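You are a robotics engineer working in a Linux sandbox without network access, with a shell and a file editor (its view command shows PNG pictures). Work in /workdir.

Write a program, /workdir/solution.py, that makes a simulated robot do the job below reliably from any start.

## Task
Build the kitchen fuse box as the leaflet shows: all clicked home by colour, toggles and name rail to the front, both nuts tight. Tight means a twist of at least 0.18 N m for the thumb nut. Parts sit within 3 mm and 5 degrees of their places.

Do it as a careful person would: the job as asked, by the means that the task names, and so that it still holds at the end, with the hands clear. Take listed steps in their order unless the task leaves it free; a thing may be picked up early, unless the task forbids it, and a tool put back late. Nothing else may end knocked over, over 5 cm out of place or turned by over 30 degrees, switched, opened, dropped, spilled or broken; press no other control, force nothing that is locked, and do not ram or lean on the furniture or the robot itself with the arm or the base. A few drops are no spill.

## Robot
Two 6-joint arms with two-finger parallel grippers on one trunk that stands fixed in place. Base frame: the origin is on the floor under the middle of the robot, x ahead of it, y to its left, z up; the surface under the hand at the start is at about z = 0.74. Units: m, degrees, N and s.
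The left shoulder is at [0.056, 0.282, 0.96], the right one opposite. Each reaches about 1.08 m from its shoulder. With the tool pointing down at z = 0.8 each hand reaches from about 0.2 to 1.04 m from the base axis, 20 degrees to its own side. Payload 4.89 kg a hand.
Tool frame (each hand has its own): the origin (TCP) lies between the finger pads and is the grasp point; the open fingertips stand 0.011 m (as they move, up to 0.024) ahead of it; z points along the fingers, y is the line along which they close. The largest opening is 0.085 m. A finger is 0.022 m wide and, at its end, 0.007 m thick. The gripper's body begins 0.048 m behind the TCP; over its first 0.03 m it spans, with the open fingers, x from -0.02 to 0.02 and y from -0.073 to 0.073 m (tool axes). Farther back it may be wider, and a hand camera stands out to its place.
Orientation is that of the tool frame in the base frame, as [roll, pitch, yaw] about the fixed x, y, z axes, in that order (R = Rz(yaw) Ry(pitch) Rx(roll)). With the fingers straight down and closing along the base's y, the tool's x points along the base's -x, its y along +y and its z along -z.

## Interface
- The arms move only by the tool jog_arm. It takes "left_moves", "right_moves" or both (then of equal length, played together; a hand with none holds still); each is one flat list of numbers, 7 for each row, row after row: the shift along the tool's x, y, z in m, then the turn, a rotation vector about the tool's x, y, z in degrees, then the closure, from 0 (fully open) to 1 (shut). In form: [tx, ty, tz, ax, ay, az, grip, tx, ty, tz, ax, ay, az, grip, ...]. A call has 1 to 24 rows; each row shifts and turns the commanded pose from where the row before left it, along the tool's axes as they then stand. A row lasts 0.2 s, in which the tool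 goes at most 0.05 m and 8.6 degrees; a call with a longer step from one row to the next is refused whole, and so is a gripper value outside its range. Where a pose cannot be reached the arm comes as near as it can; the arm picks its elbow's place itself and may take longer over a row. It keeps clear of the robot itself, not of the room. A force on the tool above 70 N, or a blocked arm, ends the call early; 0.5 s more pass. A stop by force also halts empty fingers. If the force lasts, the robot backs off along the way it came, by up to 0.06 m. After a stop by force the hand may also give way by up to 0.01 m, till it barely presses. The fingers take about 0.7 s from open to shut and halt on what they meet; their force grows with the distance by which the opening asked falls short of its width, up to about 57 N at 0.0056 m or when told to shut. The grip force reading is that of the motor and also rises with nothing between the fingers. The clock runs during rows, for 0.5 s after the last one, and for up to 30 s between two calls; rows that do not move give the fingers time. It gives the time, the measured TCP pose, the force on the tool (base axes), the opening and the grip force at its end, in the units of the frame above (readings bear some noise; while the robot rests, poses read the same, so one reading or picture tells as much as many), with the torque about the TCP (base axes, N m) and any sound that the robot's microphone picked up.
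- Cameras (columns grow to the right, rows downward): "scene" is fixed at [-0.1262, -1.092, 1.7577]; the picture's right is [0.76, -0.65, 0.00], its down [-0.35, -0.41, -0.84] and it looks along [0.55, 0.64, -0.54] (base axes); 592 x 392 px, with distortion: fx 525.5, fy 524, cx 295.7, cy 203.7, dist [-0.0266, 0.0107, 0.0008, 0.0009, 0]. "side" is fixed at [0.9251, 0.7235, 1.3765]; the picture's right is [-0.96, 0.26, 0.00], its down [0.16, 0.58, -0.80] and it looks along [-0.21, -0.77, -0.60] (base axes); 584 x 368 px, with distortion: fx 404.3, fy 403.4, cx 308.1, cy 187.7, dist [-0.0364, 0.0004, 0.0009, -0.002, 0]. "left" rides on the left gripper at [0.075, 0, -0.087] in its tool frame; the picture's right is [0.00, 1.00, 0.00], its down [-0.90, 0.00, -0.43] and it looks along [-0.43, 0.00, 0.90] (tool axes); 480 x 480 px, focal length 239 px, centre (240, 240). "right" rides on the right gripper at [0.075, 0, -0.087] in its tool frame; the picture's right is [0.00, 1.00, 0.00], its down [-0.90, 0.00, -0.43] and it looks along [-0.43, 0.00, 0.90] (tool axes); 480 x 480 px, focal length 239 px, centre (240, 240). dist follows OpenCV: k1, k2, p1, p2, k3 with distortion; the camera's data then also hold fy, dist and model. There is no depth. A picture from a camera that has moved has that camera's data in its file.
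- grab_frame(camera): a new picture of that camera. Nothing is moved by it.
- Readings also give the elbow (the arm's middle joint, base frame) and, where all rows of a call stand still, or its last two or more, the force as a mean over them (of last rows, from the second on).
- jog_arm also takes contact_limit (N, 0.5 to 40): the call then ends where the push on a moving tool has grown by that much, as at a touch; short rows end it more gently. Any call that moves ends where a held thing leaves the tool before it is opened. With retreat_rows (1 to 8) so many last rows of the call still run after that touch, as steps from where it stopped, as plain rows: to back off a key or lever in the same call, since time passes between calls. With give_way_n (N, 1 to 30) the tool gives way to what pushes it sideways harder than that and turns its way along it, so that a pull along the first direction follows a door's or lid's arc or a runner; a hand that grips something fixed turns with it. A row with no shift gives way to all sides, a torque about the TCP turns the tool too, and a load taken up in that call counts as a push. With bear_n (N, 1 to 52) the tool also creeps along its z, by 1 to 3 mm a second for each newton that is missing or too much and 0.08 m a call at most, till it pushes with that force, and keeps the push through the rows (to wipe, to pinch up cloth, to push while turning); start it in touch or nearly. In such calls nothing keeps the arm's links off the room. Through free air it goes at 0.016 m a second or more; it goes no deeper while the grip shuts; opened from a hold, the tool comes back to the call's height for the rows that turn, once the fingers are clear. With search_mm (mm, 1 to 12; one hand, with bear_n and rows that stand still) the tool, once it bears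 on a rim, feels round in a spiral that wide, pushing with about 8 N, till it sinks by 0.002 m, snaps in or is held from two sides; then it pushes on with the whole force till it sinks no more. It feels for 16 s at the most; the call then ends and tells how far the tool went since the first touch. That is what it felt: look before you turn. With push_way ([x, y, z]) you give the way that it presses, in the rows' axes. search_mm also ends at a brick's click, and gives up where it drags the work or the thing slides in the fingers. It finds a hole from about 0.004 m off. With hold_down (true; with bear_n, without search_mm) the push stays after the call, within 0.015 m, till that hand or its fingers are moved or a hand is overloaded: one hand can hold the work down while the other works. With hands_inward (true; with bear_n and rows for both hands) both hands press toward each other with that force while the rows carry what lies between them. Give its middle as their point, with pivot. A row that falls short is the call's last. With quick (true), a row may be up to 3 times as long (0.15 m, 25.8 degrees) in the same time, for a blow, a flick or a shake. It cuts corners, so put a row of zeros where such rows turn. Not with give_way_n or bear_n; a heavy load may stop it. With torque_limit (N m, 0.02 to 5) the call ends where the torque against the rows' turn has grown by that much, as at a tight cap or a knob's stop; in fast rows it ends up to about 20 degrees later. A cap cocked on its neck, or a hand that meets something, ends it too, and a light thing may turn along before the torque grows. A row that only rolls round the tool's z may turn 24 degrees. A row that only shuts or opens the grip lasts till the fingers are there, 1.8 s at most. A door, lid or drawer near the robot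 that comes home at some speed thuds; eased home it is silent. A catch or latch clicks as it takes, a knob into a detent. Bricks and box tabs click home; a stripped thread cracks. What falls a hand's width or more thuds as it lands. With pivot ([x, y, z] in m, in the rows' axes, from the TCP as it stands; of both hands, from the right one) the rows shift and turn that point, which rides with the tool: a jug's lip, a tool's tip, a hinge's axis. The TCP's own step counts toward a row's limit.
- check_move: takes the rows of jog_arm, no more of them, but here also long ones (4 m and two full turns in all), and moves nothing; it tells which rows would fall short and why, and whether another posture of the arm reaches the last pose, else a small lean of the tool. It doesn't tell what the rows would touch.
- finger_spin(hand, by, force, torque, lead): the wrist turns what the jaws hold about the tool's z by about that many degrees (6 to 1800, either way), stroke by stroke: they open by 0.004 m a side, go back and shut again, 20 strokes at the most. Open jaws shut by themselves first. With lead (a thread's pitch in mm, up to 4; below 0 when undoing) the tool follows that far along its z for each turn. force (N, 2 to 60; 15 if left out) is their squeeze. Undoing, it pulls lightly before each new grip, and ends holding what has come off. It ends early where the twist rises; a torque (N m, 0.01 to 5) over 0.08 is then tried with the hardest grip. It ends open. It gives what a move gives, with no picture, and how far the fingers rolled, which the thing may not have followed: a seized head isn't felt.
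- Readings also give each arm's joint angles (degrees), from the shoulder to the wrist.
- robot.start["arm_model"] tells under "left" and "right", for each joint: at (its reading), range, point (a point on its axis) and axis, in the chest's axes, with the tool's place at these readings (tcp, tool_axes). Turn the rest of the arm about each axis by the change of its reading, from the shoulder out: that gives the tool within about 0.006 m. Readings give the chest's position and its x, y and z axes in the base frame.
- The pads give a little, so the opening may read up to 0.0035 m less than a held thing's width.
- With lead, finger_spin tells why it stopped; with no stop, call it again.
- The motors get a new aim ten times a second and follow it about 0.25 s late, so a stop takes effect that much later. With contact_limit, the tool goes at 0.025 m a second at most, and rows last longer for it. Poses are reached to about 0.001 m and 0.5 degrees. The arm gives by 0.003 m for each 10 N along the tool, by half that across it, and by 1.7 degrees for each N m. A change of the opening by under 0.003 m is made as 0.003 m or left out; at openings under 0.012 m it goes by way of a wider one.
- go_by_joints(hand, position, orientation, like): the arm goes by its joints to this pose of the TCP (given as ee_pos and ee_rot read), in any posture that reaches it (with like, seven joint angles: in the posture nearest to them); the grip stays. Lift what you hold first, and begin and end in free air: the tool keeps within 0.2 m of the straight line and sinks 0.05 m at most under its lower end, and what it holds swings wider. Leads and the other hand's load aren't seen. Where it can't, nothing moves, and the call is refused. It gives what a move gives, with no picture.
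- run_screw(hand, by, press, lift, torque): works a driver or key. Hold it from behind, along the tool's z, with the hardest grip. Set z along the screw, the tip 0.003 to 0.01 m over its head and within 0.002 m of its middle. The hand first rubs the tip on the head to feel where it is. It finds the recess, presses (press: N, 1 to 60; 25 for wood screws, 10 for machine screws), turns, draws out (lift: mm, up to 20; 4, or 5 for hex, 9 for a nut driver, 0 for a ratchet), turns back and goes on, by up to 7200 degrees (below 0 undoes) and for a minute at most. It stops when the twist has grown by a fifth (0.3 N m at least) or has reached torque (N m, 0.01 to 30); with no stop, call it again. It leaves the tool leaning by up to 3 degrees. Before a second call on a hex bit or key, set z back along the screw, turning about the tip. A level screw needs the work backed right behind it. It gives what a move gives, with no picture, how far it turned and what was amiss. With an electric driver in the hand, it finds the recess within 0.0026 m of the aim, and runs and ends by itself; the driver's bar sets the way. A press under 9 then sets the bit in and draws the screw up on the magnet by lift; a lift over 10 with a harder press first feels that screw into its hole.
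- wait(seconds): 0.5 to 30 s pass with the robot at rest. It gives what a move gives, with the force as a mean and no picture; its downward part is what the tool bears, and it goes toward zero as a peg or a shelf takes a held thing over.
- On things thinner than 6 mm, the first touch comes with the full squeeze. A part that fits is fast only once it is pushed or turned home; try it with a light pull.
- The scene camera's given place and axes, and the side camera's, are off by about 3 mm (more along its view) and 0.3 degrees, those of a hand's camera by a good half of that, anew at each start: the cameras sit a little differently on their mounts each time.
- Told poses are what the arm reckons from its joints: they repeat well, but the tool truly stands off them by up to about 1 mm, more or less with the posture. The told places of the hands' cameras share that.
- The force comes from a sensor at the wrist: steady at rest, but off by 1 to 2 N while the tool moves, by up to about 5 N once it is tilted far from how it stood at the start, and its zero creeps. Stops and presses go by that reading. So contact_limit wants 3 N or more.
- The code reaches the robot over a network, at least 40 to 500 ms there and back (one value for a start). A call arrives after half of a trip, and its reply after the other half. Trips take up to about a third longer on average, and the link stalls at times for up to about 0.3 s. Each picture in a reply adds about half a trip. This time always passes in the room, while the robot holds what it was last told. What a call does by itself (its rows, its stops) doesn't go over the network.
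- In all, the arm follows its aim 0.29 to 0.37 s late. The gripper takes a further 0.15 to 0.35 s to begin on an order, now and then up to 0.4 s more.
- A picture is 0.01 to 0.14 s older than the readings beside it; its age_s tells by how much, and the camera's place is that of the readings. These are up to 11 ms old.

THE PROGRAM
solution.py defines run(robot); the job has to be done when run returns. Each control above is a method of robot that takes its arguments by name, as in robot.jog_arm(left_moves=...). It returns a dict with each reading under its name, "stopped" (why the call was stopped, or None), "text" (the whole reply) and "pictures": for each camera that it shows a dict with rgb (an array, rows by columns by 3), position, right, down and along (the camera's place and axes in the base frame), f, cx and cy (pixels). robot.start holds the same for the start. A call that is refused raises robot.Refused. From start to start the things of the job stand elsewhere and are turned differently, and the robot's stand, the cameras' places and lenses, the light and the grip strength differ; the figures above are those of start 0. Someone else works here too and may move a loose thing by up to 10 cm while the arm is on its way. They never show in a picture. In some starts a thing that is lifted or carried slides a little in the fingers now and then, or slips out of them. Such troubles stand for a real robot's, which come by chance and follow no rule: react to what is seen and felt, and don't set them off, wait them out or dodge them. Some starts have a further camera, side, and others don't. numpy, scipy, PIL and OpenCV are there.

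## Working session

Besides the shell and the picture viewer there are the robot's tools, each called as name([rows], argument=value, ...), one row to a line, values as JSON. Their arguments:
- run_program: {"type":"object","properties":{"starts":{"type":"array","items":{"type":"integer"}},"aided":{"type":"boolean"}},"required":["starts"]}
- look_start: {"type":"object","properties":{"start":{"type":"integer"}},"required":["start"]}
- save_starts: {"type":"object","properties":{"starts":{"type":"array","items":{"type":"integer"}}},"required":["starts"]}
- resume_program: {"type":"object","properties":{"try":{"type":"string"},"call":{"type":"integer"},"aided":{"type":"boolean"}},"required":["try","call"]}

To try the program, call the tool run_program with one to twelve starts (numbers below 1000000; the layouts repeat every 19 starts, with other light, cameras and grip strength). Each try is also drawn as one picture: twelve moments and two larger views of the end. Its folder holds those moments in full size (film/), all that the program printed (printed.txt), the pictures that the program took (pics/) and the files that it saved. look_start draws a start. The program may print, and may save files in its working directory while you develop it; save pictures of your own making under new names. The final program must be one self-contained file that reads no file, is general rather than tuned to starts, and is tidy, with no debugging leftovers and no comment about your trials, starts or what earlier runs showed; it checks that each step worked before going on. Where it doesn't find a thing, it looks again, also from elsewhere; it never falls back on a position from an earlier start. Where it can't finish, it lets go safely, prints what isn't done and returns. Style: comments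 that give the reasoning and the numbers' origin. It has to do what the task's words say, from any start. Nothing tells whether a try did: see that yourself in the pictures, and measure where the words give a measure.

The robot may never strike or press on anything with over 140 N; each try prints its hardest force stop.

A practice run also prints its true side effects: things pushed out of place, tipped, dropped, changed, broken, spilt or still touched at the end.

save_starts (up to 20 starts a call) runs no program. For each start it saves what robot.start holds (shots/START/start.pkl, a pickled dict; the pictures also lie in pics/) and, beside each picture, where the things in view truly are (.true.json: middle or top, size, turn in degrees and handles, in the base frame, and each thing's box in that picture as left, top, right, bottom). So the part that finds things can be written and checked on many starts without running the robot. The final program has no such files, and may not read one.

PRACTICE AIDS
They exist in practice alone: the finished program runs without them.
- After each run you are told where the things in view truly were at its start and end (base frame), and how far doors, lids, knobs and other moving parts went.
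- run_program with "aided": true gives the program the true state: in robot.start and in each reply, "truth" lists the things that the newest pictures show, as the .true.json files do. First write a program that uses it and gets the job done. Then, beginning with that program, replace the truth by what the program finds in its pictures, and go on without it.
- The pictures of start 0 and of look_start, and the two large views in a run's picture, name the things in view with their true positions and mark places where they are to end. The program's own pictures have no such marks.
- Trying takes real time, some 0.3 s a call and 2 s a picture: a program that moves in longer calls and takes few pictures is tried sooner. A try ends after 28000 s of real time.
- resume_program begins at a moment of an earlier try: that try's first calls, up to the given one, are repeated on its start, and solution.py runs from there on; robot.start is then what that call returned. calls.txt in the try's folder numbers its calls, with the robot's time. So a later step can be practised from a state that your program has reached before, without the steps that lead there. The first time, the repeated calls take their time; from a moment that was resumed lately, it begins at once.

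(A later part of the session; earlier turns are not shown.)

```bash
cd /workdir; cat src/e_vision.py | tail -n +271
```

```text
    for _ in range(count):
        chosen.append(distance.argmax())
        distance = np.minimum(distance, np.linalg.norm(points - points[chosen[-1]], axis=1))
    return np.array(chosen)


@functools.lru_cache(maxsize=None)
def template(kind, stance):
    """What shows of a part from straight above: 40 edge points with their headings, and 40 coloured points."""
    frame, eye = kind.stances[stance], 1e4 * Z
    scene = [(kind.plain, frame)]
    points, ways = apply(frame, kind.plain.edge_points), kind.plain.edge_ways @ frame[:3, :3].T
    sides = [trace(scene, eye, unit(points + s * np.cross(Z, ways) - eye)) for s in (-1.2, 1.2)]
    heights = [np.where(owner == 0, eye[2] - depth, -5) for depth, _, _, owner in sides]
    differ = (np.abs(sides[0][1] - sides[1][1]).max(1) > 35) | (np.minimum(*heights) < 0)
    edges = np.flatnonzero(differ & (np.abs(np.maximum(*heights) - points[:, 2]) < 3) & (np.abs(ways[:, 2]) < 0.8))
    edges = edges[spread_out(points[edges], 40)]
    grid = np.random.default_rng(0).uniform(points.min(0), points.max(0), (1200, 3)) * (1, 1, 0)
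    depth, colour, _, owner = trace(scene, eye, unit(grid - eye))
    grid, colour = (eye + unit(grid - eye) * depth[:, None])[owner == 0], colour[owner == 0]
    materials, material, counts = np.unique(colour, axis=0, return_inverse=True, return_counts=True)
    # Strong colours and small patches get more than their share, as they tell most.
    shares = np.sqrt(counts) * (0.5 + np.linalg.norm(tint(materials)[:, 1:], axis=1))
    counts = np.floor(40 * shares / shares.sum()).astype(int)
    faces = [(point, tuple(materials[i])) for i, count in enumerate(counts) if count
             for point in grid[material == i][spread_out(grid[material == i][:3 * count], count)]]
    return points[edges], np.degrees(np.arctan2(ways[edges, 1], ways[edges, 0])), faces


def explained(picture, scene):
    """Which of a picture's pixels have the colour that the known scene gives them, and which lie at its edges."""
    size = picture.free.shape[::-1]
    pixels = np.stack(np.meshgrid(*(np.arange(1, n, 3) for n in size)), -1)
    _, colour, normal, owner = trace(scene, picture.eye, picture.rays(pixels.reshape(-1, 2)))
    expected = tint(shaded(colour, normal)).reshape(*pixels.shape[:2], 3).astype(np.float32)
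    same = (likeness(tint(picture.smooth[1::3, 1::3]), expected) > 0.4) & (owner >= 0).reshape(pixels.shape[:2])
    edge = cv2.morphologyEx(expected, cv2.MORPH_GRADIENT, np.ones((3, 3))).max(2) > 0.1
    return [cv2.resize(mask.astype(np.float32), size) for mask in (same, edge)]


class Overhead:
    """A picture as seen from straight above, level by level, between two corners in x and y.

    What the known scene explains does not speak for a new part, or matches on the box would crowd out all others.
    """

    def __init__(self, picture, low, high, scene):
        self.picture, self.low = picture, np.array(low[:2])
        self.size = tuple(int(n) for n in np.subtract(high[:2], low[:2]) // CELL + 1)
        blur = max(0.5, 0.4 * CELL * picture.focal / abs(picture.eye[2] - MAT))
        masks = np.dstack([picture.free, *explained(picture, scene)])
        self.sources = tint(cv2.GaussianBlur(picture.rgb, (0, 0), blur)), masks
        self.layers, self.maps = {}, {}

    def layer(self, level):
        """At one height: the tints, what is hidden or explained, and the edges' strength and doubled direction."""
        if level not in self.layers:
            picture = self.picture
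            corner = np.array([*self.low, MAT + level * LEVEL])
            to_camera = picture.camera[:3, :3].T @ np.stack([CELL * X, CELL * Y, corner - picture.eye], 1)
            lens = np.array([[picture.focal, 0, picture.centre[0]], [0, picture.focal, picture.centre[1]], [0, 0, 1]])
            warp, flags = lens @ to_camera, cv2.INTER_LINEAR | cv2.WARP_INVERSE_MAP
            tints, masks = (cv2.warpPerspective(source, warp, self.size, flags=flags) for source in self.sources)
            columns, rows = (np.arange(n) for n in self.size)
            ahead = np.add.outer(to_camera[2, 1] * rows, to_camera[2, 0] * columns) + to_camera[2, 2] > 0
            hidden = cv2.erode(masks[..., 0] * ahead, np.ones((3, 3))) < 0.99
            dx, dy = (cv2.Sobel(tints, cv2.CV_32F, *order, scale=0.25) for order in ((1, 0), (0, 1)))
            power = dot(dx, dx) + dot(dy, dy) + 1e-6
            strength = np.minimum(np.tanh(power / 0.02), 1 - 0.65 * masks[..., 2])
            cosine, sine = (dot(dy, dy) - dot(dx, dx)) / power, -2 * dot(dx, dy) / power
            self.layers[level] = tints, hidden, 1 - 0.65 * masks[..., 1], strength, cosine, sine
        return self.layers[level]

    def map(self, level, what):
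        """From 0 to 3, how well each cell suits an edge (what: its direction's number) or a face (what: its colour)."""
        if (level, what) not in self.maps:
            tints, hidden, novelty, strength, cosine, sine = self.layer(level)
            if isinstance(what, tuple):
                suits = np.minimum(likeness(tints, tint(np.float32(what))), novelty)
            else:
                angle = 2 * np.pi * what / WAYS
                along = np.maximum(np.float32(np.cos(angle)) * cosine + np.float32(np.sin(angle)) * sine, 0)
                suits = cv2.dilate(strength * along ** 2, cv2.getStructuringElement(cv2.MORPH_CROSS, (3, 3)))
            suits = (3.49 * suits + 0.3).astype(np.uint8)
            suits[hidden] = 1
            self.maps[level, what] = np.pad(suits, 70)
        return self.maps[level, what]

    def matches(self, kind, stance, count, floor=0):
        """The poses at which a part in one stance, that high over the mat, matches best, with scores from 0 to 1."""
        points, headings, faces = template(kind, stance)
        points = np.vstack([points] + [point for point, _ in faces])
        levels = np.round((points[:, 2] + floor) / LEVEL).astype(int).tolist()
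        step = min(12, np.degrees(2.4 * CELL / np.linalg.norm(points[:, :2], axis=1).max()))
        yaws = [0] if kind.round and not stance else np.arange(0, 360, step)
        width, height = self.size
        best, best_yaw = np.zeros((height, width), np.uint8), np.zeros((height, width), np.uint8)
        for i, yaw in enumerate(yaws):
            cells = (np.round(points @ turn(yaw * Z).T / CELL).astype(int) + 70).tolist()
            ways = np.round((headings + yaw) * WAYS / 180).astype(int) % WAYS
            whats = ways.tolist() + [colour for _, colour in faces]
            total = np.zeros_like(best)
            for (x, y, _), level, what in zip(cells, levels, whats):
                total += self.map(level, what)[y:y + height, x:x + width]
            best_yaw[total > best] = i
            np.maximum(best, total, out=best)
        found = []
        for _ in range(count):
            y, x = np.unravel_index(best.argmax(), best.shape)
            frame = pose((*(self.low + CELL * np.array([x, y])), MAT + floor), turn(yaws[best_yaw[y, x]] * Z))
            found.append((best[y, x] / 3 / len(points), frame @ kind.stances[stance]))
            cv2.circle(best, (int(x), int(y)), int(0.35 * kind.shape.radius / CELL) + 3, 0, -1)
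        return found


def ground_under(points, scene):
    """The height of the highest thing under (or over) each point. Things that lean do not count: they overhang."""
    above = points.mean(0) + 1e4 * Z
    ways = unit(points - above)
    square = [(shape, frame) for shape, frame in scene if np.abs(frame[2, :3]).max() > 0.999]
    return above[2] + ways[:, 2] * trace(square, above, ways)[0]


def hangs(frame, scene):
    """Whether an upright busbar has something under its flange to hang by, as in its slotted rest."""
    return ground_under(apply(frame, BUSBAR.bulk.edge_points), scene).max() > MAT + 15


def rested(picture, kind, frame, scene):
    """A pose moved along the line of sight, which keeps its look, till it stands on what is under it.

    The part's rim is left out, as it may seem to overlap a neighbour.
    """
    for _ in range(3):
        middle, points = apply(frame, kind.centre), apply(frame, kind.bulk.edge_points)
        if kind is BUSBAR and frame[2, 2] > 0.97 and hangs(frame, scene):
            points = apply(frame, list(itertools.product(range(-60, 61, 20), (-9, 0), [8])))
        inward = (middle - points)[:, :2]
        points[:, :2] += inward * np.minimum(1, 3.5 / (np.linalg.norm(inward, axis=1, keepdims=True) + 1e-9))
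        rise = np.clip(np.percentile(ground_under(points, scene) - points[:, 2], 98), -40, 90)
        frame = shifted(frame, (middle - picture.eye) * rise / (middle - picture.eye)[2])
    return frame


def steady(kind, frame, scene):
    """Whether a part could stay in a flat pose: it tips unless there is ground round its centre."""
    if kind is BUSBAR and frame[2, 2] > 0.97:
        return hangs(frame, scene)
    ring = apply(frame, kind.centre) + 6 * np.array([X, Y, -X, -Y])
    return ground_under(ring, scene).min() > apply(frame, kind.bulk.corners)[:, 2].min() - 3


def lookalikes(kind, frame):
    """A pose, and those turned by half a turn that have the same outline but differ in a toggle, rail or strip."""
    middle, frames = apply(frame, kind.shape.middle), [frame]
    for axis in (frame[:3, 2], Z):
        other = turned(frame, 180 * axis, middle)
        if all(apart(known @ twin, other)[1] > 40 for known in frames for twin in kind.twins):
            frames.append(other)
    return frames


def best_of(sightings):
    return max(sightings, key=lambda sighting: sighting.score)


def levelled(kind, frame):
    """The nearest pose in which the part could lie on a level top."""
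    ups = [twin[:3, :3].T @ rest[2, :3] for rest in kind.rests for twin in kind.twins]
    up = frame[:3, :3] @ max(ups, key=lambda up: up @ frame[2, :3])
    return turned(frame, np.degrees(np.arccos(min(1, up[2]))) * unit(np.cross(up, Z)), apply(frame, kind.centre))


def lies_flat(kind, frame):
    return apart(frame, levelled(kind, frame))[1] < 1


def fit_lying(pictures, kind, frame, scene, reach=5):
    """Fits a part that lies flat and about as posed, either way round.

    One picture tells little about distance and tilt, so these are taken from what the part lies on.
    """
    def either_way(start):
        return [fitted(pictures, kind, other, scene, spread, reach)
                for other in lookalikes(kind, start) if other is start or lies_flat(kind, other)]

    spread = (8, 8, 0.3, 0.2, 0.2, 0.01 if kind.round and abs(frame[2, 2]) > 0.9 else 8)
    start = rested(pictures[0], kind, levelled(kind, frame), scene)
    result = best_of(either_way(start))
    if result.score < SURE:  # it may have locked on to the wrong one of two parallel edges
        again = rested(pictures[0], kind, fit(pictures, kind.shape, start, scene, spread, 2 * reach), scene)
        result = best_of([result] + either_way(again))
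    return result


def may_lean(kind, frame, scene):
    """Whether a step or a neighbour is known within 5 mm of a part, for it to lean on."""
    points = apply(frame, kind.bulk.edge_points)
    points = points + 5 * unit((points - apply(frame, kind.centre)) * (1, 1, 0))
    above = points.mean(0) + 1e4 * Z
    return np.ptp(trace(scene, above, unit(points - above))[0]) > 3


def overspill(picture, kind, frame, scene):
    """The share of a part's outline just beyond which its strong colours still show, as they do round a wrong pose."""
    shape = kind.shape
    chosen, _ = outline(picture, shape, frame, scene)
    strong = shape.colours[np.linalg.norm(tint(shape.colours)[:, 1:], axis=1) > 0.3]
    if len(chosen) < 12 or not len(strong):
        return 0.0
    pixels, normals, _ = picture.crossings(frame, shape.edge_points[chosen], shape.edge_ways[chosen])
    beside = np.vstack([pixels - 2.5 * normals, pixels + 2.5 * normals])
    _, colour, normal, owner = trace([(shape, frame)] + scene, picture.eye, picture.rays(beside))
    seen = picture.tints(beside)
    spilt = likeness(seen[:, None], tint(0.87 * strong)).max(1) > likeness(seen, tint(shaded(colour, normal))) + 0.25
    return np.sum(spilt[owner != 0]) / max(np.sum(owner != 0), 1)


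def fit_leaning(pictures, kind, frame, scene):
    """Fits a part in any pose, from pictures from several sides. It is taken to lie flat if that suits them too."""
    def rescored(sighting):
        views = [nudged(picture, kind, sighting.frame, scene) for picture in pictures]
        scores = [view.score * (1 - overspill(picture, kind, view.frame, scene))
                  for picture, view in zip(pictures, views)]
        return sighting._replace(score=np.average(scores, weights=[view.share + 1e-9 for view in views]))

    for reach in (9, 5):
        frame = fit(pictures, kind.shape, frame, scene, (8, 8, 8, 8, 8, 8), reach)
    leaning = best_of(fitted(pictures, kind, other, scene, (3, 3, 3, 4, 4, 4), 3) for other in lookalikes(kind, frame))
    if leaning.score < 0.28:
        return leaning
    flat, leaning = rescored(fit_lying(pictures, kind, leaning.frame, scene, 3)), rescored(leaning)
    return flat if flat.score > (0.96 if may_lean(kind, leaning.frame, scene) else 0.75) * leaning.score else leaning


def fit_held(picture, kind, frame, scene):
    """Fits a part between the pads, where it can only slide down and swing. It is taken to have stayed put unless
    the picture clearly says otherwise, as one picture tells little about a move along the line of sight.
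    """
    axes, stiff = picture.tool[:3, :3], np.array((1, 1, 1, 1, 0.1, 0.01) if kind.round else 1)
    result = fitted([picture], kind, frame, scene, stiff * (0.5, 0.3, 0.5, 0.6, 1.5, 0.4), 4, axes)
    pads = apply(picture.tool, 15 * Z)
    starts = [shifted(turned(frame, swing * axes[:, 1], pads), -drop * Z)
              for swing in (0, -8, 8, -18, 18) for drop in (0, 5, 11)]
    others = [fitted([picture], kind, start, scene, stiff * (1.2, 0.3, 3, 0.8, 3, 0.4), 8, axes) for start in starts]
    other = best_of(other._replace(score=other.score / (1 + apart(frame, other.frame)[1] / 30)) for other in others)
    log('   held %.2f other %.2f moved' % (result[0], other[0]), axes.T @ (result[2] - frame)[:3, 3], axes.T @ (other[2] - frame)[:3, 3], axes.T @ turn_of(other[2] @ inverse(frame)))  #D
    return other if other.score > 1.15 * result.score + 0.03 else result
```

```bash
cd /workdir; cat src/g_world.py
```

```text
# ---------------------------------------------------------------------------------------------------- what lies where

# Till the box is found, the hands stay above everything; while a part is missing, above the tallest part.
TALLEST = 85
EVERYTHING = Shape([box((250, 1500), (-900, 900), (0, MAT + 210), "table")], spacing=500)
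ANY_PART = Shape([box((-410, 410), (-390, 215), (TABLE, TALLEST), "table")], spacing=500)
BEHIND = Shape(LEAFLET, spacing=200)


class Part:
    def __init__(self, kind, frame, score):
        self.kind, self.frame, self.score = kind, frame, score
        self.pictures = []  # for a part that leans: those from which its pose was worked out


def separation(a, b):
    return b.kind.bulk.distance(apply(inverse(b.frame) @ a.frame, a.kind.bulk.edge_points)).min()


def clash(a, b):
    """Whether two parts would take up the same room."""
    def reaches_into(one, other):
        core = 0.6 * one.kind.bulk.edge_points + 0.4 * one.kind.centre
        return other.kind.bulk.distance(apply(inverse(other.frame) @ one.frame, core)).min() < -1

    distance = np.linalg.norm(apply(a.frame, a.kind.shape.middle) - apply(b.frame, b.kind.shape.middle))
    return distance < a.kind.shape.radius + b.kind.shape.radius and (reaches_into(a, b) or reaches_into(b, a))


def same_pose(kind, a, b):
    """Whether two poses of a part are within 10 mm and 20 degrees of each other, its twins considered."""
    centre = pose(kind.centre)
    return any(np.less(apart(a @ centre, b @ twin @ centre), (10, 20)).all() for twin in kind.twins)


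def level(frame):
    """The level pose on the mat that has the same place and heading."""
    return pose((*frame[:2, 3], MAT), turn(np.degrees(np.arctan2(frame[1, 0], frame[0, 0])) * Z))


class World:
    """What the pictures have told so far: the workplace, the box as far as it is built, and the loose parts."""

    def __init__(self):
        self.site = None  # the pose of the furniture, which is that of the box when first seen
        self.box = Part(BASE, None, 0)
        self.parts = []
        self.needed = collections.Counter(kind for kind, _ in STEPS)
        self.leads = []  # the places that call for a closer look
        self.inspected = []  # and those that have had one in the present search
        self.glimpses = []  # what has looked somewhat like a missing part
        self.refuted = []  # the parts that a later picture did not show where they had been seen

    def at_hand(self, kind):
        return [part for part in self.parts if part.kind is kind]

    def missing(self):
        return self.needed - collections.Counter(part.kind for part in self.parts)

    def has_room(self, part):
        return not any(clash(part, other) for other in self.parts)

    def note_lead(self, part):
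        place = apply(part.frame, part.kind.centre)[:2]
        if all(np.linalg.norm(place - lead) > 60 for lead in self.leads):
            self.leads.append(place)

    def lose(self, part):
        self.parts.remove(part)
        self.note_lead(part)

    def build_in(self, part, place):
        """From now on the part belongs to the box, and helps to tell where that is."""
        solids = self.box.kind.solids + [(apply(place, corners), colour) for corners, colour in part.kind.solids]
        self.box.kind = Kind("box", solids, None, BASE.centre, [])
        self.parts.remove(part)
        self.needed[part.kind] -= 1

    def skittles(self, without):
        """Where breakers stand loose, in the furniture's frame."""
        return [(inverse(self.site) @ part.frame)[:2, 3] for part in self.parts
                if part.kind in BREAKERS.values() and part.frame[2, 2] > 0.9 and part is not without]

    def scene(self, *without):
        return [(WORKPLACE, self.site)] + [(p.kind.shape, p.frame) for p in [self.box] + self.parts if p not in without]

    def obstacles(self, without=None, unknown=False):
        if self.site is None:
            return Obstacles([(EVERYTHING, np.eye(4))])
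        fixed = [(shape, self.site) for shape in [WORKPLACE, BEHIND] + [ANY_PART] * unknown]
        return Obstacles(fixed + [(p.kind.bulk, p.frame) for p in [self.box] + self.parts if p is not without])

    def free_places(self, part, rotation):
        """The poses on the bare table in front of the board in which a part, turned that way, is clear of all else."""
        kind = part.kind
        corners = (kind.bulk.corners - kind.centre) @ rotation.T @ self.site[:3, :3]
        y, z = min(-225, -155 - corners[:, 1].max()), TABLE - corners[:, 2].min()
        for x in (0, -150, 150, -270, 270):
            there = Part(kind, pose(apply(self.site, (x, y, z)) - rotation @ kind.centre, rotation), 0)
            near = [other for other in self.parts if other is not part and apart(there.frame, other.frame)[0] < 380]
            gaps = (min(separation(there, other), separation(other, there)) for other in near)
            if y + corners[:, 1].min() > -375 and all(gap > 45 for gap in gaps):
                yield there.frame

    def find_box(self, picture):
        """Searches the whole picture for the box."""
        overhead, kind = Overhead(picture, (250, -550), (1250, 550), []), self.box.kind
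        score, share, frame = best_of(
            fit_lying([picture], kind, frame, [(WORKPLACE, frame if self.site is None else self.site)])
            for _, frame in overhead.matches(kind, 0, 3))
        log('find_box %.2f %.2f' % (score, share), frame[:3, 3])  #D
        if score > SEEN and share > 0.6:
            self.box.frame, self.box.score = level(frame), score

    def sight_box(self, picture):
        """Fits the box near where it was. It is loose and may have been nudged."""
        kind, scene, start = self.box.kind, self.scene(self.box), level(self.box.frame)
        seen = fitted([picture], kind, start, scene, (2.5, 2.5, 0.7, 0.15, 0.15, 1), 5)
        if seen.score < 0.5:
            wider = fit([picture], kind.shape, start, scene, (8, 8, 0.5, 0.1, 0.1, 4), 16)
            other = fitted([picture], kind, wider, scene, (3, 3, 0.7, 0.15, 0.15, 2), 5)
            seen = other if other.score > seen.score + 0.12 else seen
        log('   box %.2f %.2f' % seen[:2], (inverse(self.site) @ seen.frame)[:3, 3], turn_of(inverse(self.site) @ seen.frame))  #D
        return seen

    def follow_box(self, picture):
        """Corrects the box's pose by a picture that shows a part of it."""
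        seen = self.sight_box(picture)
        if seen.score < 0.25:
            self.box.score = 0
            raise Changed("the box is not where it was")
        self.box.frame = seen.frame

    def was_refuted(self, part):
        return any(other.kind is part.kind and same_pose(part.kind, part.frame, other.frame) for other in self.refuted)

    def review(self, picture, chosen=None):
        """Corrects the pose of the chosen part, and checks that the others in the picture are where they were.

        A part that is hidden is not doubted, nor is one that was found again where it had been missed.
        """
        for part in sorted(self.parts, key=lambda part: part is chosen):
            kind, scene, proven = part.kind, self.scene(part), self.was_refuted(part)
            score, share = agreement(picture, kind, part.frame, scene)
            if share < 0.3 or (part is not chosen and (share < 0.7 or score > 0.35 or proven)):
                continue
            if not part.pictures:
                seen = fit_lying([picture], kind, part.frame, scene, 7)
            elif part is chosen:
                part.pictures = [picture] + part.pictures[-5:]
                seen = nudged(picture, kind, fit_leaning(part.pictures, kind, part.frame, scene).frame, scene)
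            else:
                seen = nudged(picture, kind, part.frame, scene)
            log('   review', part.kind.name, '%.2f %.2f' % (seen.score, share), (seen.frame - part.frame)[:3, 3], turn_of(seen.frame @ inverse(part.frame)))  #D
            # A fit that lands far off may have met the wrong edges; only the chosen part gets a second look anyway.
            if seen.score > 0.36 and (part is chosen or same_pose(kind, part.frame, seen.frame)):
                part.frame, part.score = seen.frame, max(seen.score, SEEN if part is chosen else part.score)
            elif not (proven and seen.score > 0.2):
                self.refuted.append(part)
                self.lose(part)

    def on_table(self, part):
        """The leaflet's pictures, behind the board, are not parts. Only a bar lies near enough to fall off there."""
        x, y, z = apply(inverse(self.site) @ part.frame, part.kind.centre)
        return z > TABLE - 10 and (abs(x) > 260 or y < (235 if part.kind in BARS else 200))

    def guesses(self, overhead, kind, stances, floors, count):
        """That many different poses of a kind of part whose templates match, the best first."""
        matches = [match for floor in floors for stance in stances
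                   for match in overhead.matches(kind, stance, self.needed[kind] + 2, floor)]
        scene, frames = self.scene(), []
        for match, frame in sorted(matches, key=lambda match: -match[0])[:12 * count]:
            if match > 0.45 and len(frames) < count:
                # The cover is large enough for its match to tell its height.
                part = Part(kind, frame if kind is COVER else rested(overhead.picture, kind, frame, scene), 0)
                new = not any(same_pose(kind, part.frame, other) for other in frames)
                if new and self.on_table(part) and self.has_room(part):
                    frames.append(part.frame)
        return frames

    def accept(self, pictures, found, known=()):
        """Takes the best explanations first; each new one has to hold with the others in the scene."""
        for part in sorted([*known, *found], key=lambda part: -part.score - 0.05 * (part in known)):
            # Several pictures give a wrong pose of a boxy part up to 0.5.
            enough = SURE if self.was_refuted(part) and part not in known else SEEN + 0.05 * (len(pictures) > 1)
            if part.score >= enough and self.missing()[part.kind] and self.has_room(part):
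                score, share, _ = judged(pictures, part.kind, part.frame, self.scene())
                if part in known or (score > 0.42 - 0.12 * (len(pictures) > 1) and share > 0.42):
                    self.parts.append(part)
                    if part not in known: log('   found', part.kind.name, '%.2f' % part.score, apply(inverse(self.site) @ part.frame, part.kind.shape.middle), 'up', part.frame[2, :3])  #D
        if not self.missing():
            self.leads = []

    def search(self, picture, contested=(), usual=False):
        """Looks for missing parts that lie flat, and for a better pose for those contested parts that are in doubt.

        usual: only as they are laid out for work, which is upright or, for some, on the side.
        """
        doubtful = [part for part in contested if part in self.parts and part.score < SURE and not part.pictures]
        self.parts = [part for part in self.parts if part not in doubtful]
        scene, corners, found = self.scene(), apply(self.site, [(-450, -430, 0), (450, 300, 0)]), []
        overhead = Overhead(picture, corners.min(0), corners.max(0), [] if usual else scene)
        for kind in self.missing():
            stances = range({SWITCH: 3, NEUTRAL_BAR: 2, EARTH_BAR: 2}.get(kind, 1) if usual else len(kind.rests))
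            for frame in self.guesses(overhead, kind, stances, [0], 5):
                score, share, frame = fit_lying([picture], kind, frame, scene)
                # One picture cannot tell a part on top of another from that other one.
                grounded = apply(frame, kind.bulk.corners)[:, 2].min() < MAT + (15 if kind is BUSBAR else 3)
                found.append(Part(kind, frame, score * min(1, 0.3 + share) * (share > 0.5 and grounded)))
        self.accept([picture], found, doubtful)
        for part in found:
            if part in self.parts and not steady(part.kind, part.frame, self.scene(part)):
                self.lose(part)
        self.glimpses += [part for part in found if part.score > 0.2 and part not in self.parts]

    def likely_places(self, kind, glimpses):
        """Where something like a kind of part has been glimpsed that is nothing else, the most alike first."""
        places = []
        for part in sorted(glimpses, key=lambda part: -part.score):
            place = apply(part.frame, kind.centre)[:2]
            new = all(np.linalg.norm(place - other) > 55 for other in places + self.inspected + self.leads)
            if part.kind is kind and new and self.has_room(part):
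                places.append(place)
        return places

    def study(self, pictures, place):
        """Takes in pictures of a place where something has happened. A fallen part may hide or have shifted the box."""
        box = self.sight_box(pictures[0])
        if box.share > 0.6 and box.score > 0.5:
            self.box.frame = box.frame
        elif box.share > 0.6:
            self.find_box(pictures[0])
        self.review(pictures[0])
        self.search_closely(pictures, place)

    def search_closely(self, pictures, place):
        """Looks for the missing parts round a place, however they may have fallen, in pictures from several sides.

        The many ways of leaning are tried only where no flat pose explains the pictures well.
        """
        overhead, found = Overhead(pictures[0], place - 170, place + 170, self.scene()), []
        for leaning in (False, True):
            self.parts = [part for part in self.parts if part not in found or part.score > SURE]
            scene = self.scene()
            for kind in self.missing():
                stances = range(len(kind.rests), len(kind.stances)) if leaning else range(len(kind.rests))
                for frame in self.guesses(overhead, kind, stances, (-5, 30, 75)[:3 - leaning], 16 if leaning else 10):
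                    score, _, frame = fit_leaning(pictures, kind, frame, scene)
                    part = Part(kind, frame, score)
                    resting = apart(frame, rested(pictures[0], kind, frame, scene))[0] < 7
                    if not (resting and lies_flat(kind, frame) and steady(kind, frame, scene)):
                        part.pictures = pictures
                    # The cover may be poised on the studs, which are too thin to count as ground.
                    if self.on_table(part) and (resting or (kind is COVER and separation(self.box, part) < 3)):
                        found.append(part)
            self.accept(pictures, [part for part in found if part not in self.parts])
        self.inspected.append(place)
        for kind in self.missing():  # what looks promising gets a look of its own
            for lead in self.likely_places(kind, [part for part in found if part.score > 0.33])[:1]:
                self.leads.append(lead)
```

```bash
cd /workdir; head -260 src/h_job.py
```

```text
# ---------------------------------------------------------------------------------------------------- the job

PARK = np.array((430, -620, 1090))  # for the right hand: beside the table, out of the other arm's way
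# Where to look for parts, in the box's frame: the first three views cover the board, the rest also the table.
LOOKOUTS = [(250, 15), (0, 50), (-250, 25), (-270, -90), (0, -130), (250, -130),
            (200, 130), (-130, 150), (200, -270), (-200, -270)]
SIGHTS = [-Z] + [unit((x, y, -2.4)) for x, y in ((1, 0.9), (1, -0.9), (-1, 0))]  # the ways to look at a fallen part
TIGHT = 0.27  # N m: half as much again as the task asks for
PATIENCE = 3200  # s: about four minutes for each of the 13 steps


class Job:
    def __init__(self, robot):
        self.robot, self.world = robot, World()
        self.arms = [Arm(robot, side) for side in ("left", "right")]
        self.arm = self.arms[0]  # the one at work; the other is parked
        self.done = 0  # how many of the steps
        self.touched = None  # the part that the present try has come close to
        self.misjudged = set()  # the kinds of part that a close picture has shown otherwise than expected

    # ------------------------------------------------------------ getting about and looking

    def travel(self, goal, opening=None):
        arm, world = self.arm, self.world
        arm.travel(goal, world.obstacles(arm.load), opening, world.site, world.skittles(arm.load))

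    def fly(self, goal):
        """Takes the empty hand to a pose, all the way above any part that may lie unseen."""
        arm = self.arm
        above = raised(arm.side, arm.tool, arm.points(), MAT + TALLEST + 18)
        if above is not None and apart(above, arm.tool)[0] > 3:
            arm.line(above, step=30)
        arm.travel(goal, self.world.obstacles(unknown=True), OPEN)

    def park(self):
        self.fly(pose(PARK * mirror(self.arm.side), DOWN))

    def use(self, arm):
        if arm is not self.arm:
            self.park()
            self.arm = arm

    def picture(self, shot=None):
        """A picture of the working hand's camera. Its first clear one with open fingers tells where that sits."""
        arm = self.arm
        shot = shot or self.robot.grab_frame(camera=arm.side)["pictures"][arm.side]
        if arm.mount is CAMERA and arm.opening > OPEN - 1:
            arm.mount = find_mount(shot)
        picture = Picture(shot, arm.mount, arm.opening)
        arm.locate(picture.tool)
        note(self, picture)  #D
        return picture

    def look_at(self, target, distance, way=-Z):
        """A picture of a point from about that far and along about that way; None if no hand can get there."""
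        obstacles = self.world.obstacles(unknown=True)
        views = [(*view_of(arm, obstacles, np.array(target, float), distance, way), arm) for arm in self.arms]
        _, tool, arm = min(views, key=lambda view: view[0] + (0 if view[2] is self.arm else 90))
        if tool is None:
            return None
        self.use(arm)
        self.fly(tool)
        return self.picture()

    def find_box(self):
        world = self.world
        targets = [(740, 0), (880, 0), (560, 0), (700, 220), (700, -220)]
        for x, y in targets if world.site is None else [world.box.frame[:2, 3]] + targets:
            picture = self.look_at((x, y, MAT), 480 if world.site is None else 380)
            if picture is not None:
                world.find_box(picture)
            if world.box.score:
                if world.site is None:
                    world.site = world.box.frame
                return
        raise GiveUp("the box cannot be found")

    def inspect(self, place):
        """Looks at a place from several sides, for parts that have fallen or been knocked over there."""
        distance = 370 if self.world.missing()[COVER] else 270  # the cover would fill a closer picture
        pictures = [self.look_at((*place, MAT + 20), distance, way) for way in SIGHTS]
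        pictures = [picture for picture in pictures if picture is not None]
        log('  inspect', apply(inverse(self.world.site), (*place, MAT))[:2], len(pictures))  #D
        if pictures:
            self.world.study(pictures, np.array(place))

    def follow_leads(self):
        for _ in range(4):
            if self.world.leads:
                self.inspect(self.world.leads.pop(0))

    def find_parts(self, kind):
        """Looks from one place after another for all that is missing, and most closely for the kind needed next."""
        world = self.world
        lookouts = apply(world.site, [(x, y, 0) for x, y in LOOKOUTS])
        if not self.done and not world.parts:
            for target in lookouts[:3]:
                picture = self.look_at(target, 320)
                if picture is not None:
                    world.search(picture, world.parts, usual=True)
        for target in [*lookouts[3:], *lookouts[:3]]:
            self.follow_leads()
            picture = self.look_at(target, 270) if world.missing() else None
            if picture is not None:
                world.review(picture)
                world.search(picture, world.parts)
        for lost in world.missing():
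            everywhere = list(lookouts[:, :2]) * (lost is kind and not world.at_hand(kind))
            for place in world.likely_places(lost, world.glimpses)[:2] + everywhere:
                if world.missing()[lost]:
                    self.inspect(place)
                    self.follow_leads()
        world.leads, world.inspected, world.glimpses = [], [], []

    # ------------------------------------------------------------ moving a part

    def plan(self, kind, place, unrest):
        """The next move for a step: straight to the place if a grasp allows it, else to a better start."""
        world = self.world

        def cheapest(parts, targets, box=None, skew=(0, 0)):
            moves = [best_move(self.arms, self.arm, part, targets(part), world.obstacles(part), box, unrest, skew)
                     for part in parts]
            return min((move for move in moves if move), key=lambda move: move.cost, default=None)

        def home(part):
            return [(world.box.frame @ place @ twin, 0) for twin in part.kind.twins if twin[2, 2] > 0]

        def all_round(part, stance):
            rotations = [turn(yaw * Z) @ stance[:3, :3] for yaw in range(0, 360, 30)]
            return [frame for rotation in rotations for frame in world.free_places(part, rotation)]

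        def set_down(part, count=None):
            """Poses on the bare table, each with the cost of the moves that it leaves to be made."""
            rests, targets = part.kind.rests[part.kind is BUSBAR:][:count], []  # a busbar is upright only in its rest
            middles = [pose(apply(world.site, (0, -225, TABLE)), turn(yaw * Z)) @ rests[0] for yaw in range(0, 360, 30)]
            for rest in rests:
                frames = [frame for frame in all_round(part, rest) if max(apart(frame, part.frame)) > 12]
                if frames:
                    places = np.array([apply(frame, part.kind.centre) for frame in frames])
                    # The part that is needed stays far from the table's edges; others make room for it.
                    costs = 0.04 * np.linalg.norm(places - part.frame[:3, 3], axis=1)
                    costs += np.abs(apply(inverse(world.site), places)[:, 0]) * (0.04 if part.kind is kind else -0.08)
                    if rest is not rests[0] and part.kind is kind:
                        righting = grasps_of(kind).righting_costs(frames, middles, world.site)
                        costs += np.minimum(righting, 260 - 60 * rest[2, 2])
                    targets += zip(frames, costs)
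            return targets

        def toppled(part):
            return [(frame, 100 * rank + 0.04 * apart(frame, part.frame)[0])
                    for rank, tilted in enumerate(kind.topples) for frame in all_round(part, tilted)]

        def choices():
            yield cheapest([part for part in strays if part.kind is not kind], set_down)
            wanted = [part for part in strays if part.kind is kind] or world.at_hand(kind)
            yield cheapest(wanted, home, world.box.frame)
            yield cheapest(wanted, lambda part: set_down(part, 1))
            yield cheapest(wanted, toppled)
            yield cheapest(wanted, set_down)
            for skew in SKEWS:
                yield cheapest(wanted, set_down, skew=skew)
            # Last of all, a neighbour is taken away that hems the part in or, if it is not to be seen, may lie on it.
            gaps = {other: separation(wanted[0], other) if wanted else 100 * (not other.pictures)
                    for other in world.parts if other not in wanted}
            for other in sorted(gaps, key=gaps.get):
                if gaps[other] < 100 and other.kind is not NUT:
                    yield cheapest([other], set_down)

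        # What has fallen on to the box, or into the way that leads there, goes first.
        way_in = [Part(kind, world.box.frame @ shifted(place, offset), 0) for offset in np.linspace(*kind.entry[:2], 3)]
        strays = [part for part in world.parts if any(separation(part, other) < 3 for other in [world.box] + way_in)]
        move = next((move for move in choices() if move), None)
        if move is None:
            raise GiveUp(("no hand can get at the %s" if world.at_hand(kind) else "the %s cannot be found") % kind.name)
        log(' plan', move.part.kind.name, move.arm.side, 'seat' if move.seats else 'put', move.facts, 'lean %.0f %.0f' % (lean_of(move.part.frame @ move.grasp), lean_of(move.target @ move.grasp)), 'w', move.width, move.opening, move.release, 'tip', apply(move.grasp, reach_of_tips(move.width) * Z))  #D
        return move

    def feel_way(self, goal, what):
        """Goes straight to a pose, slowly and ready to stop at a touch. One stop may be the sensor's noise."""
        for _ in range(2):
            if not self.arm.line(goal, contact_limit=6) or apart(self.arm.tool, goal)[0] < 3:
                return
            log('   touch', apart(self.arm.tool, goal)[0], self.arm.force)  #D
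        raise Trouble("something is in the way " + what)

    def pick(self, move):
        self.use(move.arm)
        arm, world, part, planned = self.arm, self.world, move.part, move.part.frame
        self.travel(backed(planned @ move.approach, STANDOFF), move.opening)
        picture = self.picture()
        world.review(picture, part)
        if world.leads or part.score < SURE:
            world.search(picture, [part])
        distance, angle = apart(planned, part.frame)
        if part in world.parts and (distance > 6 or angle > 7):
            if part.kind in self.misjudged:  # single pictures may go on disagreeing, so it gets a look from all sides
                world.lose(part)
            self.misjudged.add(part.kind)
        if world.leads or part not in world.parts or distance > 6 or angle > 7:
            raise Changed("things round the %s are not as they were seen" % part.kind.name)
        goal, self.touched = part.frame @ move.approach, part
        if distance > 1.5 or angle > 2:
            arm.line(backed(goal, STANDOFF - 15))
        self.feel_way(goal, "of the fingers")
        # 8 mm short of the width gives the full grip. If wide fingers missed and shut, their tips would come forward.
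        arm.set_opening(move.width - 8 if move.width > 20 else 0)
        log('   shut', arm.opening, arm.force)  #D
        if not move.width - 3.8 < arm.opening < move.width + 2.5:
            raise Trouble("the fingers have missed the %s" % part.kind.name)
        arm.closure = 1
        # Shutting has centred the part between the pads and set it square to them.
        hold = inverse(arm.tool) @ part.frame
        hold = turned(hold, np.degrees(np.cross(hold[:3, :3] @ move.grasp[:3, 1], Y)), 15 * Z)
        arm.load, arm.width, part.pictures = part, move.width, []
        arm.hold = shifted(hold, -apply(hold, move.grasp[:3, 3])[1] * Y)

    def lift(self):
        """Returns whether the load has come free. The first stop may be its weight."""
        arm = self.arm
        lifted = shifted(arm.tool, HOVER * Z)
        if arm.line(lifted, contact_limit=9) and arm.line(lifted, contact_limit=9):
            self.let_go(min(OPEN, arm.width + 6))
            return False
        return True

    def check_hold(self, picture):
        """Corrects the load's pose in the fingers. Returns whether it has slid."""
        arm, part = self.arm, self.arm.load
        score, _, frame = fit_held(picture, part.kind, part.frame, self.world.scene(part))
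        distance, angle = apart(part.frame, frame)
        if score < 0.2:
            raise Trouble("the %s does not sit in the fingers as it did" % part.kind.name)
        arm.hold, part.frame = inverse(arm.tool) @ frame, frame
        return distance > 2.5 or angle > 4

    def let_go(self, opening):
        self.arm.load = None
        self.arm.set_opening(opening)
        self.arm.line(backed(self.arm.tool, RETREAT), step=16)

    def lower(self, goal):
        """Lowers the load toward a pose till it stands. An early touch, as after a slide, has to come twice."""
        arm = self.arm
        for _ in range(4):
            height = arm.tool[2, 3]
            touched = arm.line(shifted(goal, -7 * Z), contact_limit=4)
            if not (touched and goal[2, 3] + 3 < arm.tool[2, 3] < height - 1.5):
                return

    def put(self, target, opening):
        """Sets the load down on the table."""
        arm, part = self.arm, self.arm.load
        self.travel(shifted(target, HOVER * Z) @ inverse(arm.hold))
        self.lower(target @ inverse(arm.hold))
        log('   put', (part.frame - target)[:3, 3], arm.force)  #D
        self.let_go(opening)
        part.frame, part.score = pose((*part.frame[:2, 3], target[2, 3]), target[:3, :3]), max(part.score, SURE)
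```

```bash
cd /workdir; tail -n +261 src/h_job.py
```

```text
        if not lies_flat(part.kind, target):
            self.world.lose(part)

    def press(self, forces, unloaded):
        """Pushes straight down, harder step by step till a click is heard, and takes the push off again.

        The arm gives by 0.53 mm a newton along the tool; across it, 0.2 mm a newton keep side forces small.
        """
        arm, start, ordered = self.arm, self.arm.tool, np.zeros(3)
        for force in forces:
            if arm.clicked():
                break
            lack, along = force * Z - (arm.force - unloaded), arm.tool[:3, 2]
            step = -0.2 * lack - 0.33 * along * (along @ lack)
            if arm.shift(step):
                raise Trouble("the push was stopped")
            ordered += step
            log('   press', force, arm.force - unloaded, (arm.tool - start)[:3, 3], arm.heard)  #D
        arm.shift((arm.tool - start)[:3, 3] - ordered, step=9)

    def seat(self, move, place):
        """Brings the load into its place, with a look at both of them before each stretch of the way."""
        arm, world, part, kind = self.arm, self.world, move.part, move.part.kind
        spots = [place @ twin for twin in kind.twins]
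        spot = min(spots, key=lambda spot: apart(world.box.frame @ spot, move.target)[1])

        def tool_at(offset):
            return world.box.frame @ shifted(spot, offset) @ inverse(arm.hold)

        def gap():
            return (inverse(world.box.frame) @ part.frame)[2, 3] - spot[2, 3]

        def aim(offset):
            picture = self.picture()
            world.follow_box(picture)
            if self.check_hold(picture):
                joints = joints_for(arm.side, tool_at(0))
                room = room_at(world.obstacles(part), *posture(arm.side, joints), hand_points(round(arm.opening)))
                if not in_range(joints, 0.5) or room < 0.5:
                    raise Changed("the %s has slid too far in the fingers" % kind.name)
            for _ in range(2):
                if np.linalg.norm((tool_at(offset) - arm.tool)[:3, 3] * (1, 1, 0.2)) > 0.45:
                    self.feel_way(tool_at(offset), "of the " + kind.name)

        def draw_back():
            if arm.line(tool_at(hover), contact_limit=12):
                arm.load = None
                raise Trouble("the %s is jammed" % kind.name)

        hover = kind.entry[-1]
        self.travel(tool_at(kind.entry[0]))
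        aim(kind.entry[0])
        for offset in kind.entry[1:]:
            self.feel_way(tool_at(offset), "of the " + kind.name)
        for nudge in ((0, 0, 0), (0, 0, 0), (1, 1, 0), (-1, -1, 0)):
            aim(hover + nudge)
            arm.rest()
            unloaded, arm.heard = arm.force, ""
            arm.line(tool_at(np.add(nudge, -4 * Z)), contact_limit=4)
            log('   contact', (inverse(world.box.frame) @ part.frame - spot)[:3, 3], arm.force - unloaded)  #D
            if gap() > kind.caught:
                arm.rest(bear_n=9, search_mm=3, push_way=(-arm.tool[2, :3]).tolist())
                log('   searched', (inverse(world.box.frame) @ part.frame - spot)[:3, 3])  #D
            if gap() < kind.caught or arm.clicked():
                break
            draw_back()
        else:
            raise Trouble("the %s does not go into its place" % kind.name)
        # Cover and nuts have no catch; for the others, the task gives 5 to 45 N.
        self.press({COVER: (6, 12), NUT: (8,)}.get(kind, (14, 26, 37, 47, 56, 58)), unloaded)
        log('   gap', gap())  #D
        if kind is NUT and gap() < 2.5:
            # Its faces look alike, but wrong way up it slips over the thread, which would else stop it 6 mm up.
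            draw_back()
            arm.hold, move.target, self.touched = arm.hold @ NUT.twins[1], move.target @ NUT.twins[1], None
            raise Changed("the nut has to be turned over")
        if kind is NUT:
            self.screw_down(place)
        elif not (gap() < 2.5 if kind is COVER else arm.clicked()):
            draw_back()  # the push may have shifted it in the fingers, so it needs a fresh grasp
            raise Trouble("the %s does not go home" % kind.name)
        self.let_go(move.release)
        world.build_in(part, self.check_cover(part, place) if kind is COVER else place)

    def check_cover(self, part, place):
        """The cover's true pose on the box, as its holes leave it some play."""
        world = self.world
        score, _, part.frame = fitted([self.picture()], COVER, part.frame, world.scene(part), (2, 2, 2, 1, 1, 1), 5)
        found = inverse(world.box.frame) @ part.frame
        log('   cover %.2f' % score, (found - place)[:3, 3], turn_of(found))  #D
        distance, angle = apart(found, place)
        if score < 0.3 or distance > 4.5 or angle > 3:
            raise Trouble("the cover does not sit right")
        return shifted(place, (found - place)[:3, 3] * (1, 1, 0))

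    def stroke(self):
        """Takes a new grip on the nut with the wrist wound back, and turns it as far as the wrist goes.

        The fingers rise by the thread's advance in between, so that they stay at one height. Returns the angle.
        """
        arm = self.arm
        sense = -1 if arm.side == "left" else 1  # how the last joint counts a turn about the tool's z

        def wrist():
            return sense * joints_for(arm.side, arm.tool)[5]

        back, loose = -166 - wrist(), 1 - 35 / OPEN
        count = int(abs(back) / 23.9) + 1
        arm.closure = 1
        arm.send([[0, 0, 0, 0, 0, 0, loose], [0, 0, -0.92, 0, 0, 0, loose],
                  *[[0, 0, 0, 0, 0, back / count, loose]] * count,
                  [0, 0, 0, 0, 0, 0, loose], [0, 0, 0, 0, 0, 0, 1], [0, 0, 0.92, 0, 0, 0, 1]])
        log('   regrip', arm.opening, arm.force, arm.torque, wrist())  #D
        if not 23 < arm.opening < 30:
            raise Trouble("the nut is not on its stud")
        before = wrist()
        arm.send([[0, 0, 0, 0, 0, 23.7, 1]] * 14, torque_limit=0.09)
        log('   stroke', wrist() - before, arm.force, arm.torque, arm.heard)  #D
        return wrist() - before

    def screw_down(self, place):
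        """Runs the nut down its stud and tightens it.

        The thread of 1 mm pitch takes six turns. Long strokes make the most of them; the robot's own finger_spin,
        which is slower but feels the twist, makes the rest. The fingertips stay 7.5 mm over the cover, which is
        above the breakers' noses and leaves them half of the nut's height at the end.
        """
        arm, world = self.arm, self.world
        axis, arm.load = apply(arm.load.frame, NUT.centre), None
        station = (*axis[:2], (world.box.frame @ place)[2, 3] + 7.5 + reach_of_tips(27))
        turned_by = 0
        for _ in range(3):
            arm.set_opening(35)
            arm.line(pose(station, turned(arm.tool, np.degrees(np.cross(arm.tool[:3, 2], -Z)), axis)[:3, :3]))
            angle = 332
            while turned_by < 1900 and angle > 300:
                angle = self.stroke()
                turned_by += angle
            reply = self.robot.finger_spin(hand=arm.side, by=540, force=30, torque=TIGHT, lead=1)
            arm.read(reply)
            arm.closure = 1 - arm.opening / OPEN
            if "torque asked for" in reply["text"]:
                return
            turned_by += 540
        raise Trouble("the nut does not get tight")

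    # ------------------------------------------------------------ the steps

    def set_aside(self, rotation):
        """Puts the load down on the bare table, turned as it was meant to be."""
        arm, part = self.arm, self.arm.load
        targets = self.world.free_places(part, rotation)
        target = next((target for target in targets if reachable(arm.side, target @ inverse(arm.hold), 0.5)), None)
        if target is None:
            raise GiveUp("there is no place to put the %s down" % part.kind.name)
        self.put(target, arm.width + 8)

    def recover(self, move):
        """Leaves the hand empty and clear of things after a trouble. What it has touched is looked for anew."""
        arm, world = self.arm, self.world
        for _ in range(3):
            with contextlib.suppress(Trouble):
                if arm.load is not None:
                    self.set_aside(move.target[:3, :3])
                elif arm.opening > 3 and self.touched is not None:
                    self.let_go(min(arm.opening + 8, move.opening))
                break
        if arm.load is not None:
            raise GiveUp("the %s cannot be put down" % arm.load.kind.name)
        if self.touched in world.parts:
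            world.lose(self.touched)

    def fit_in(self, kind, place):
        """One of the leaflet's steps. The unrest grows with each plan that fails and each trouble that comes back."""
        world, unrest, troubles = self.world, 0, set()
        for attempt in range(20):
            move = self.touched = None
            try:
                if self.arm.time > PATIENCE:
                    raise GiveUp("too much has gone wrong")
                if not world.box.score:
                    self.find_box()
                if world.leads or not world.at_hand(kind):
                    self.find_parts(kind)
                move = self.plan(kind, place, unrest)
                self.pick(move)
                if not self.lift():
                    # Fast in its place already, it has clicked home unheard in an earlier try.
                    if move.seats and kind is not NUT and np.less(apart(move.part.frame, move.target), (3, 4)).all():
                        return world.build_in(move.part, place)
                    raise Trouble("the %s cannot be lifted" % move.part.kind.name)
                if move.seats:
                    return self.seat(move, place)
                self.put(move.target, move.release)
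                unrest += 6 * (attempt > 1)
            except GiveUp:
                raise
            except Exception as trouble:  # a refused call or a fit that breaks down is met like any other trouble
                print("Trying again:", trouble)
                if not isinstance(trouble, Trouble): log('ERROR', __import__('traceback').format_exc())  #D
                log('TROUBLE', trouble)  #D
                unrest += 0 if isinstance(trouble, Changed) and str(trouble) not in troubles else 6
                troubles.add(str(trouble))
                self.recover(move)
        raise GiveUp("the %s could not be fitted" % kind.name)

    def build(self):
        for self.arm in self.arms:
            self.picture(self.robot.start["pictures"][self.arm.side])
            if self.arm is self.arms[0]:
                self.park()
        for kind, place in STEPS:
            log('STEP', kind.name)  #D
            self.fit_in(kind, pose(place))
            self.done += 1

    def withdraw(self):
        """Gets the hand clear; what it still holds is first lowered till it stands on something."""
        arm = self.arm
        if arm.load is not None:
            height = apply(arm.load.frame, arm.load.kind.bulk.corners)[:, 2].min() - (MAT + TABLE)
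            with contextlib.suppress(Trouble):
                self.lower(shifted(arm.tool, -height * Z))
            self.let_go(min(OPEN, arm.width + 8))
        self.park()


def run(robot):
    job = Job(robot)
    try:
        job.build()
        print("The fuse box is built.")
    except Exception as reason:
        log('GIVEUP', __import__('traceback').format_exc())  #D
        print("Not done: %s. Still to fit: %s." % (reason, ", ".join(kind.name for kind, _ in STEPS[job.done:])))
        job.withdraw()
```

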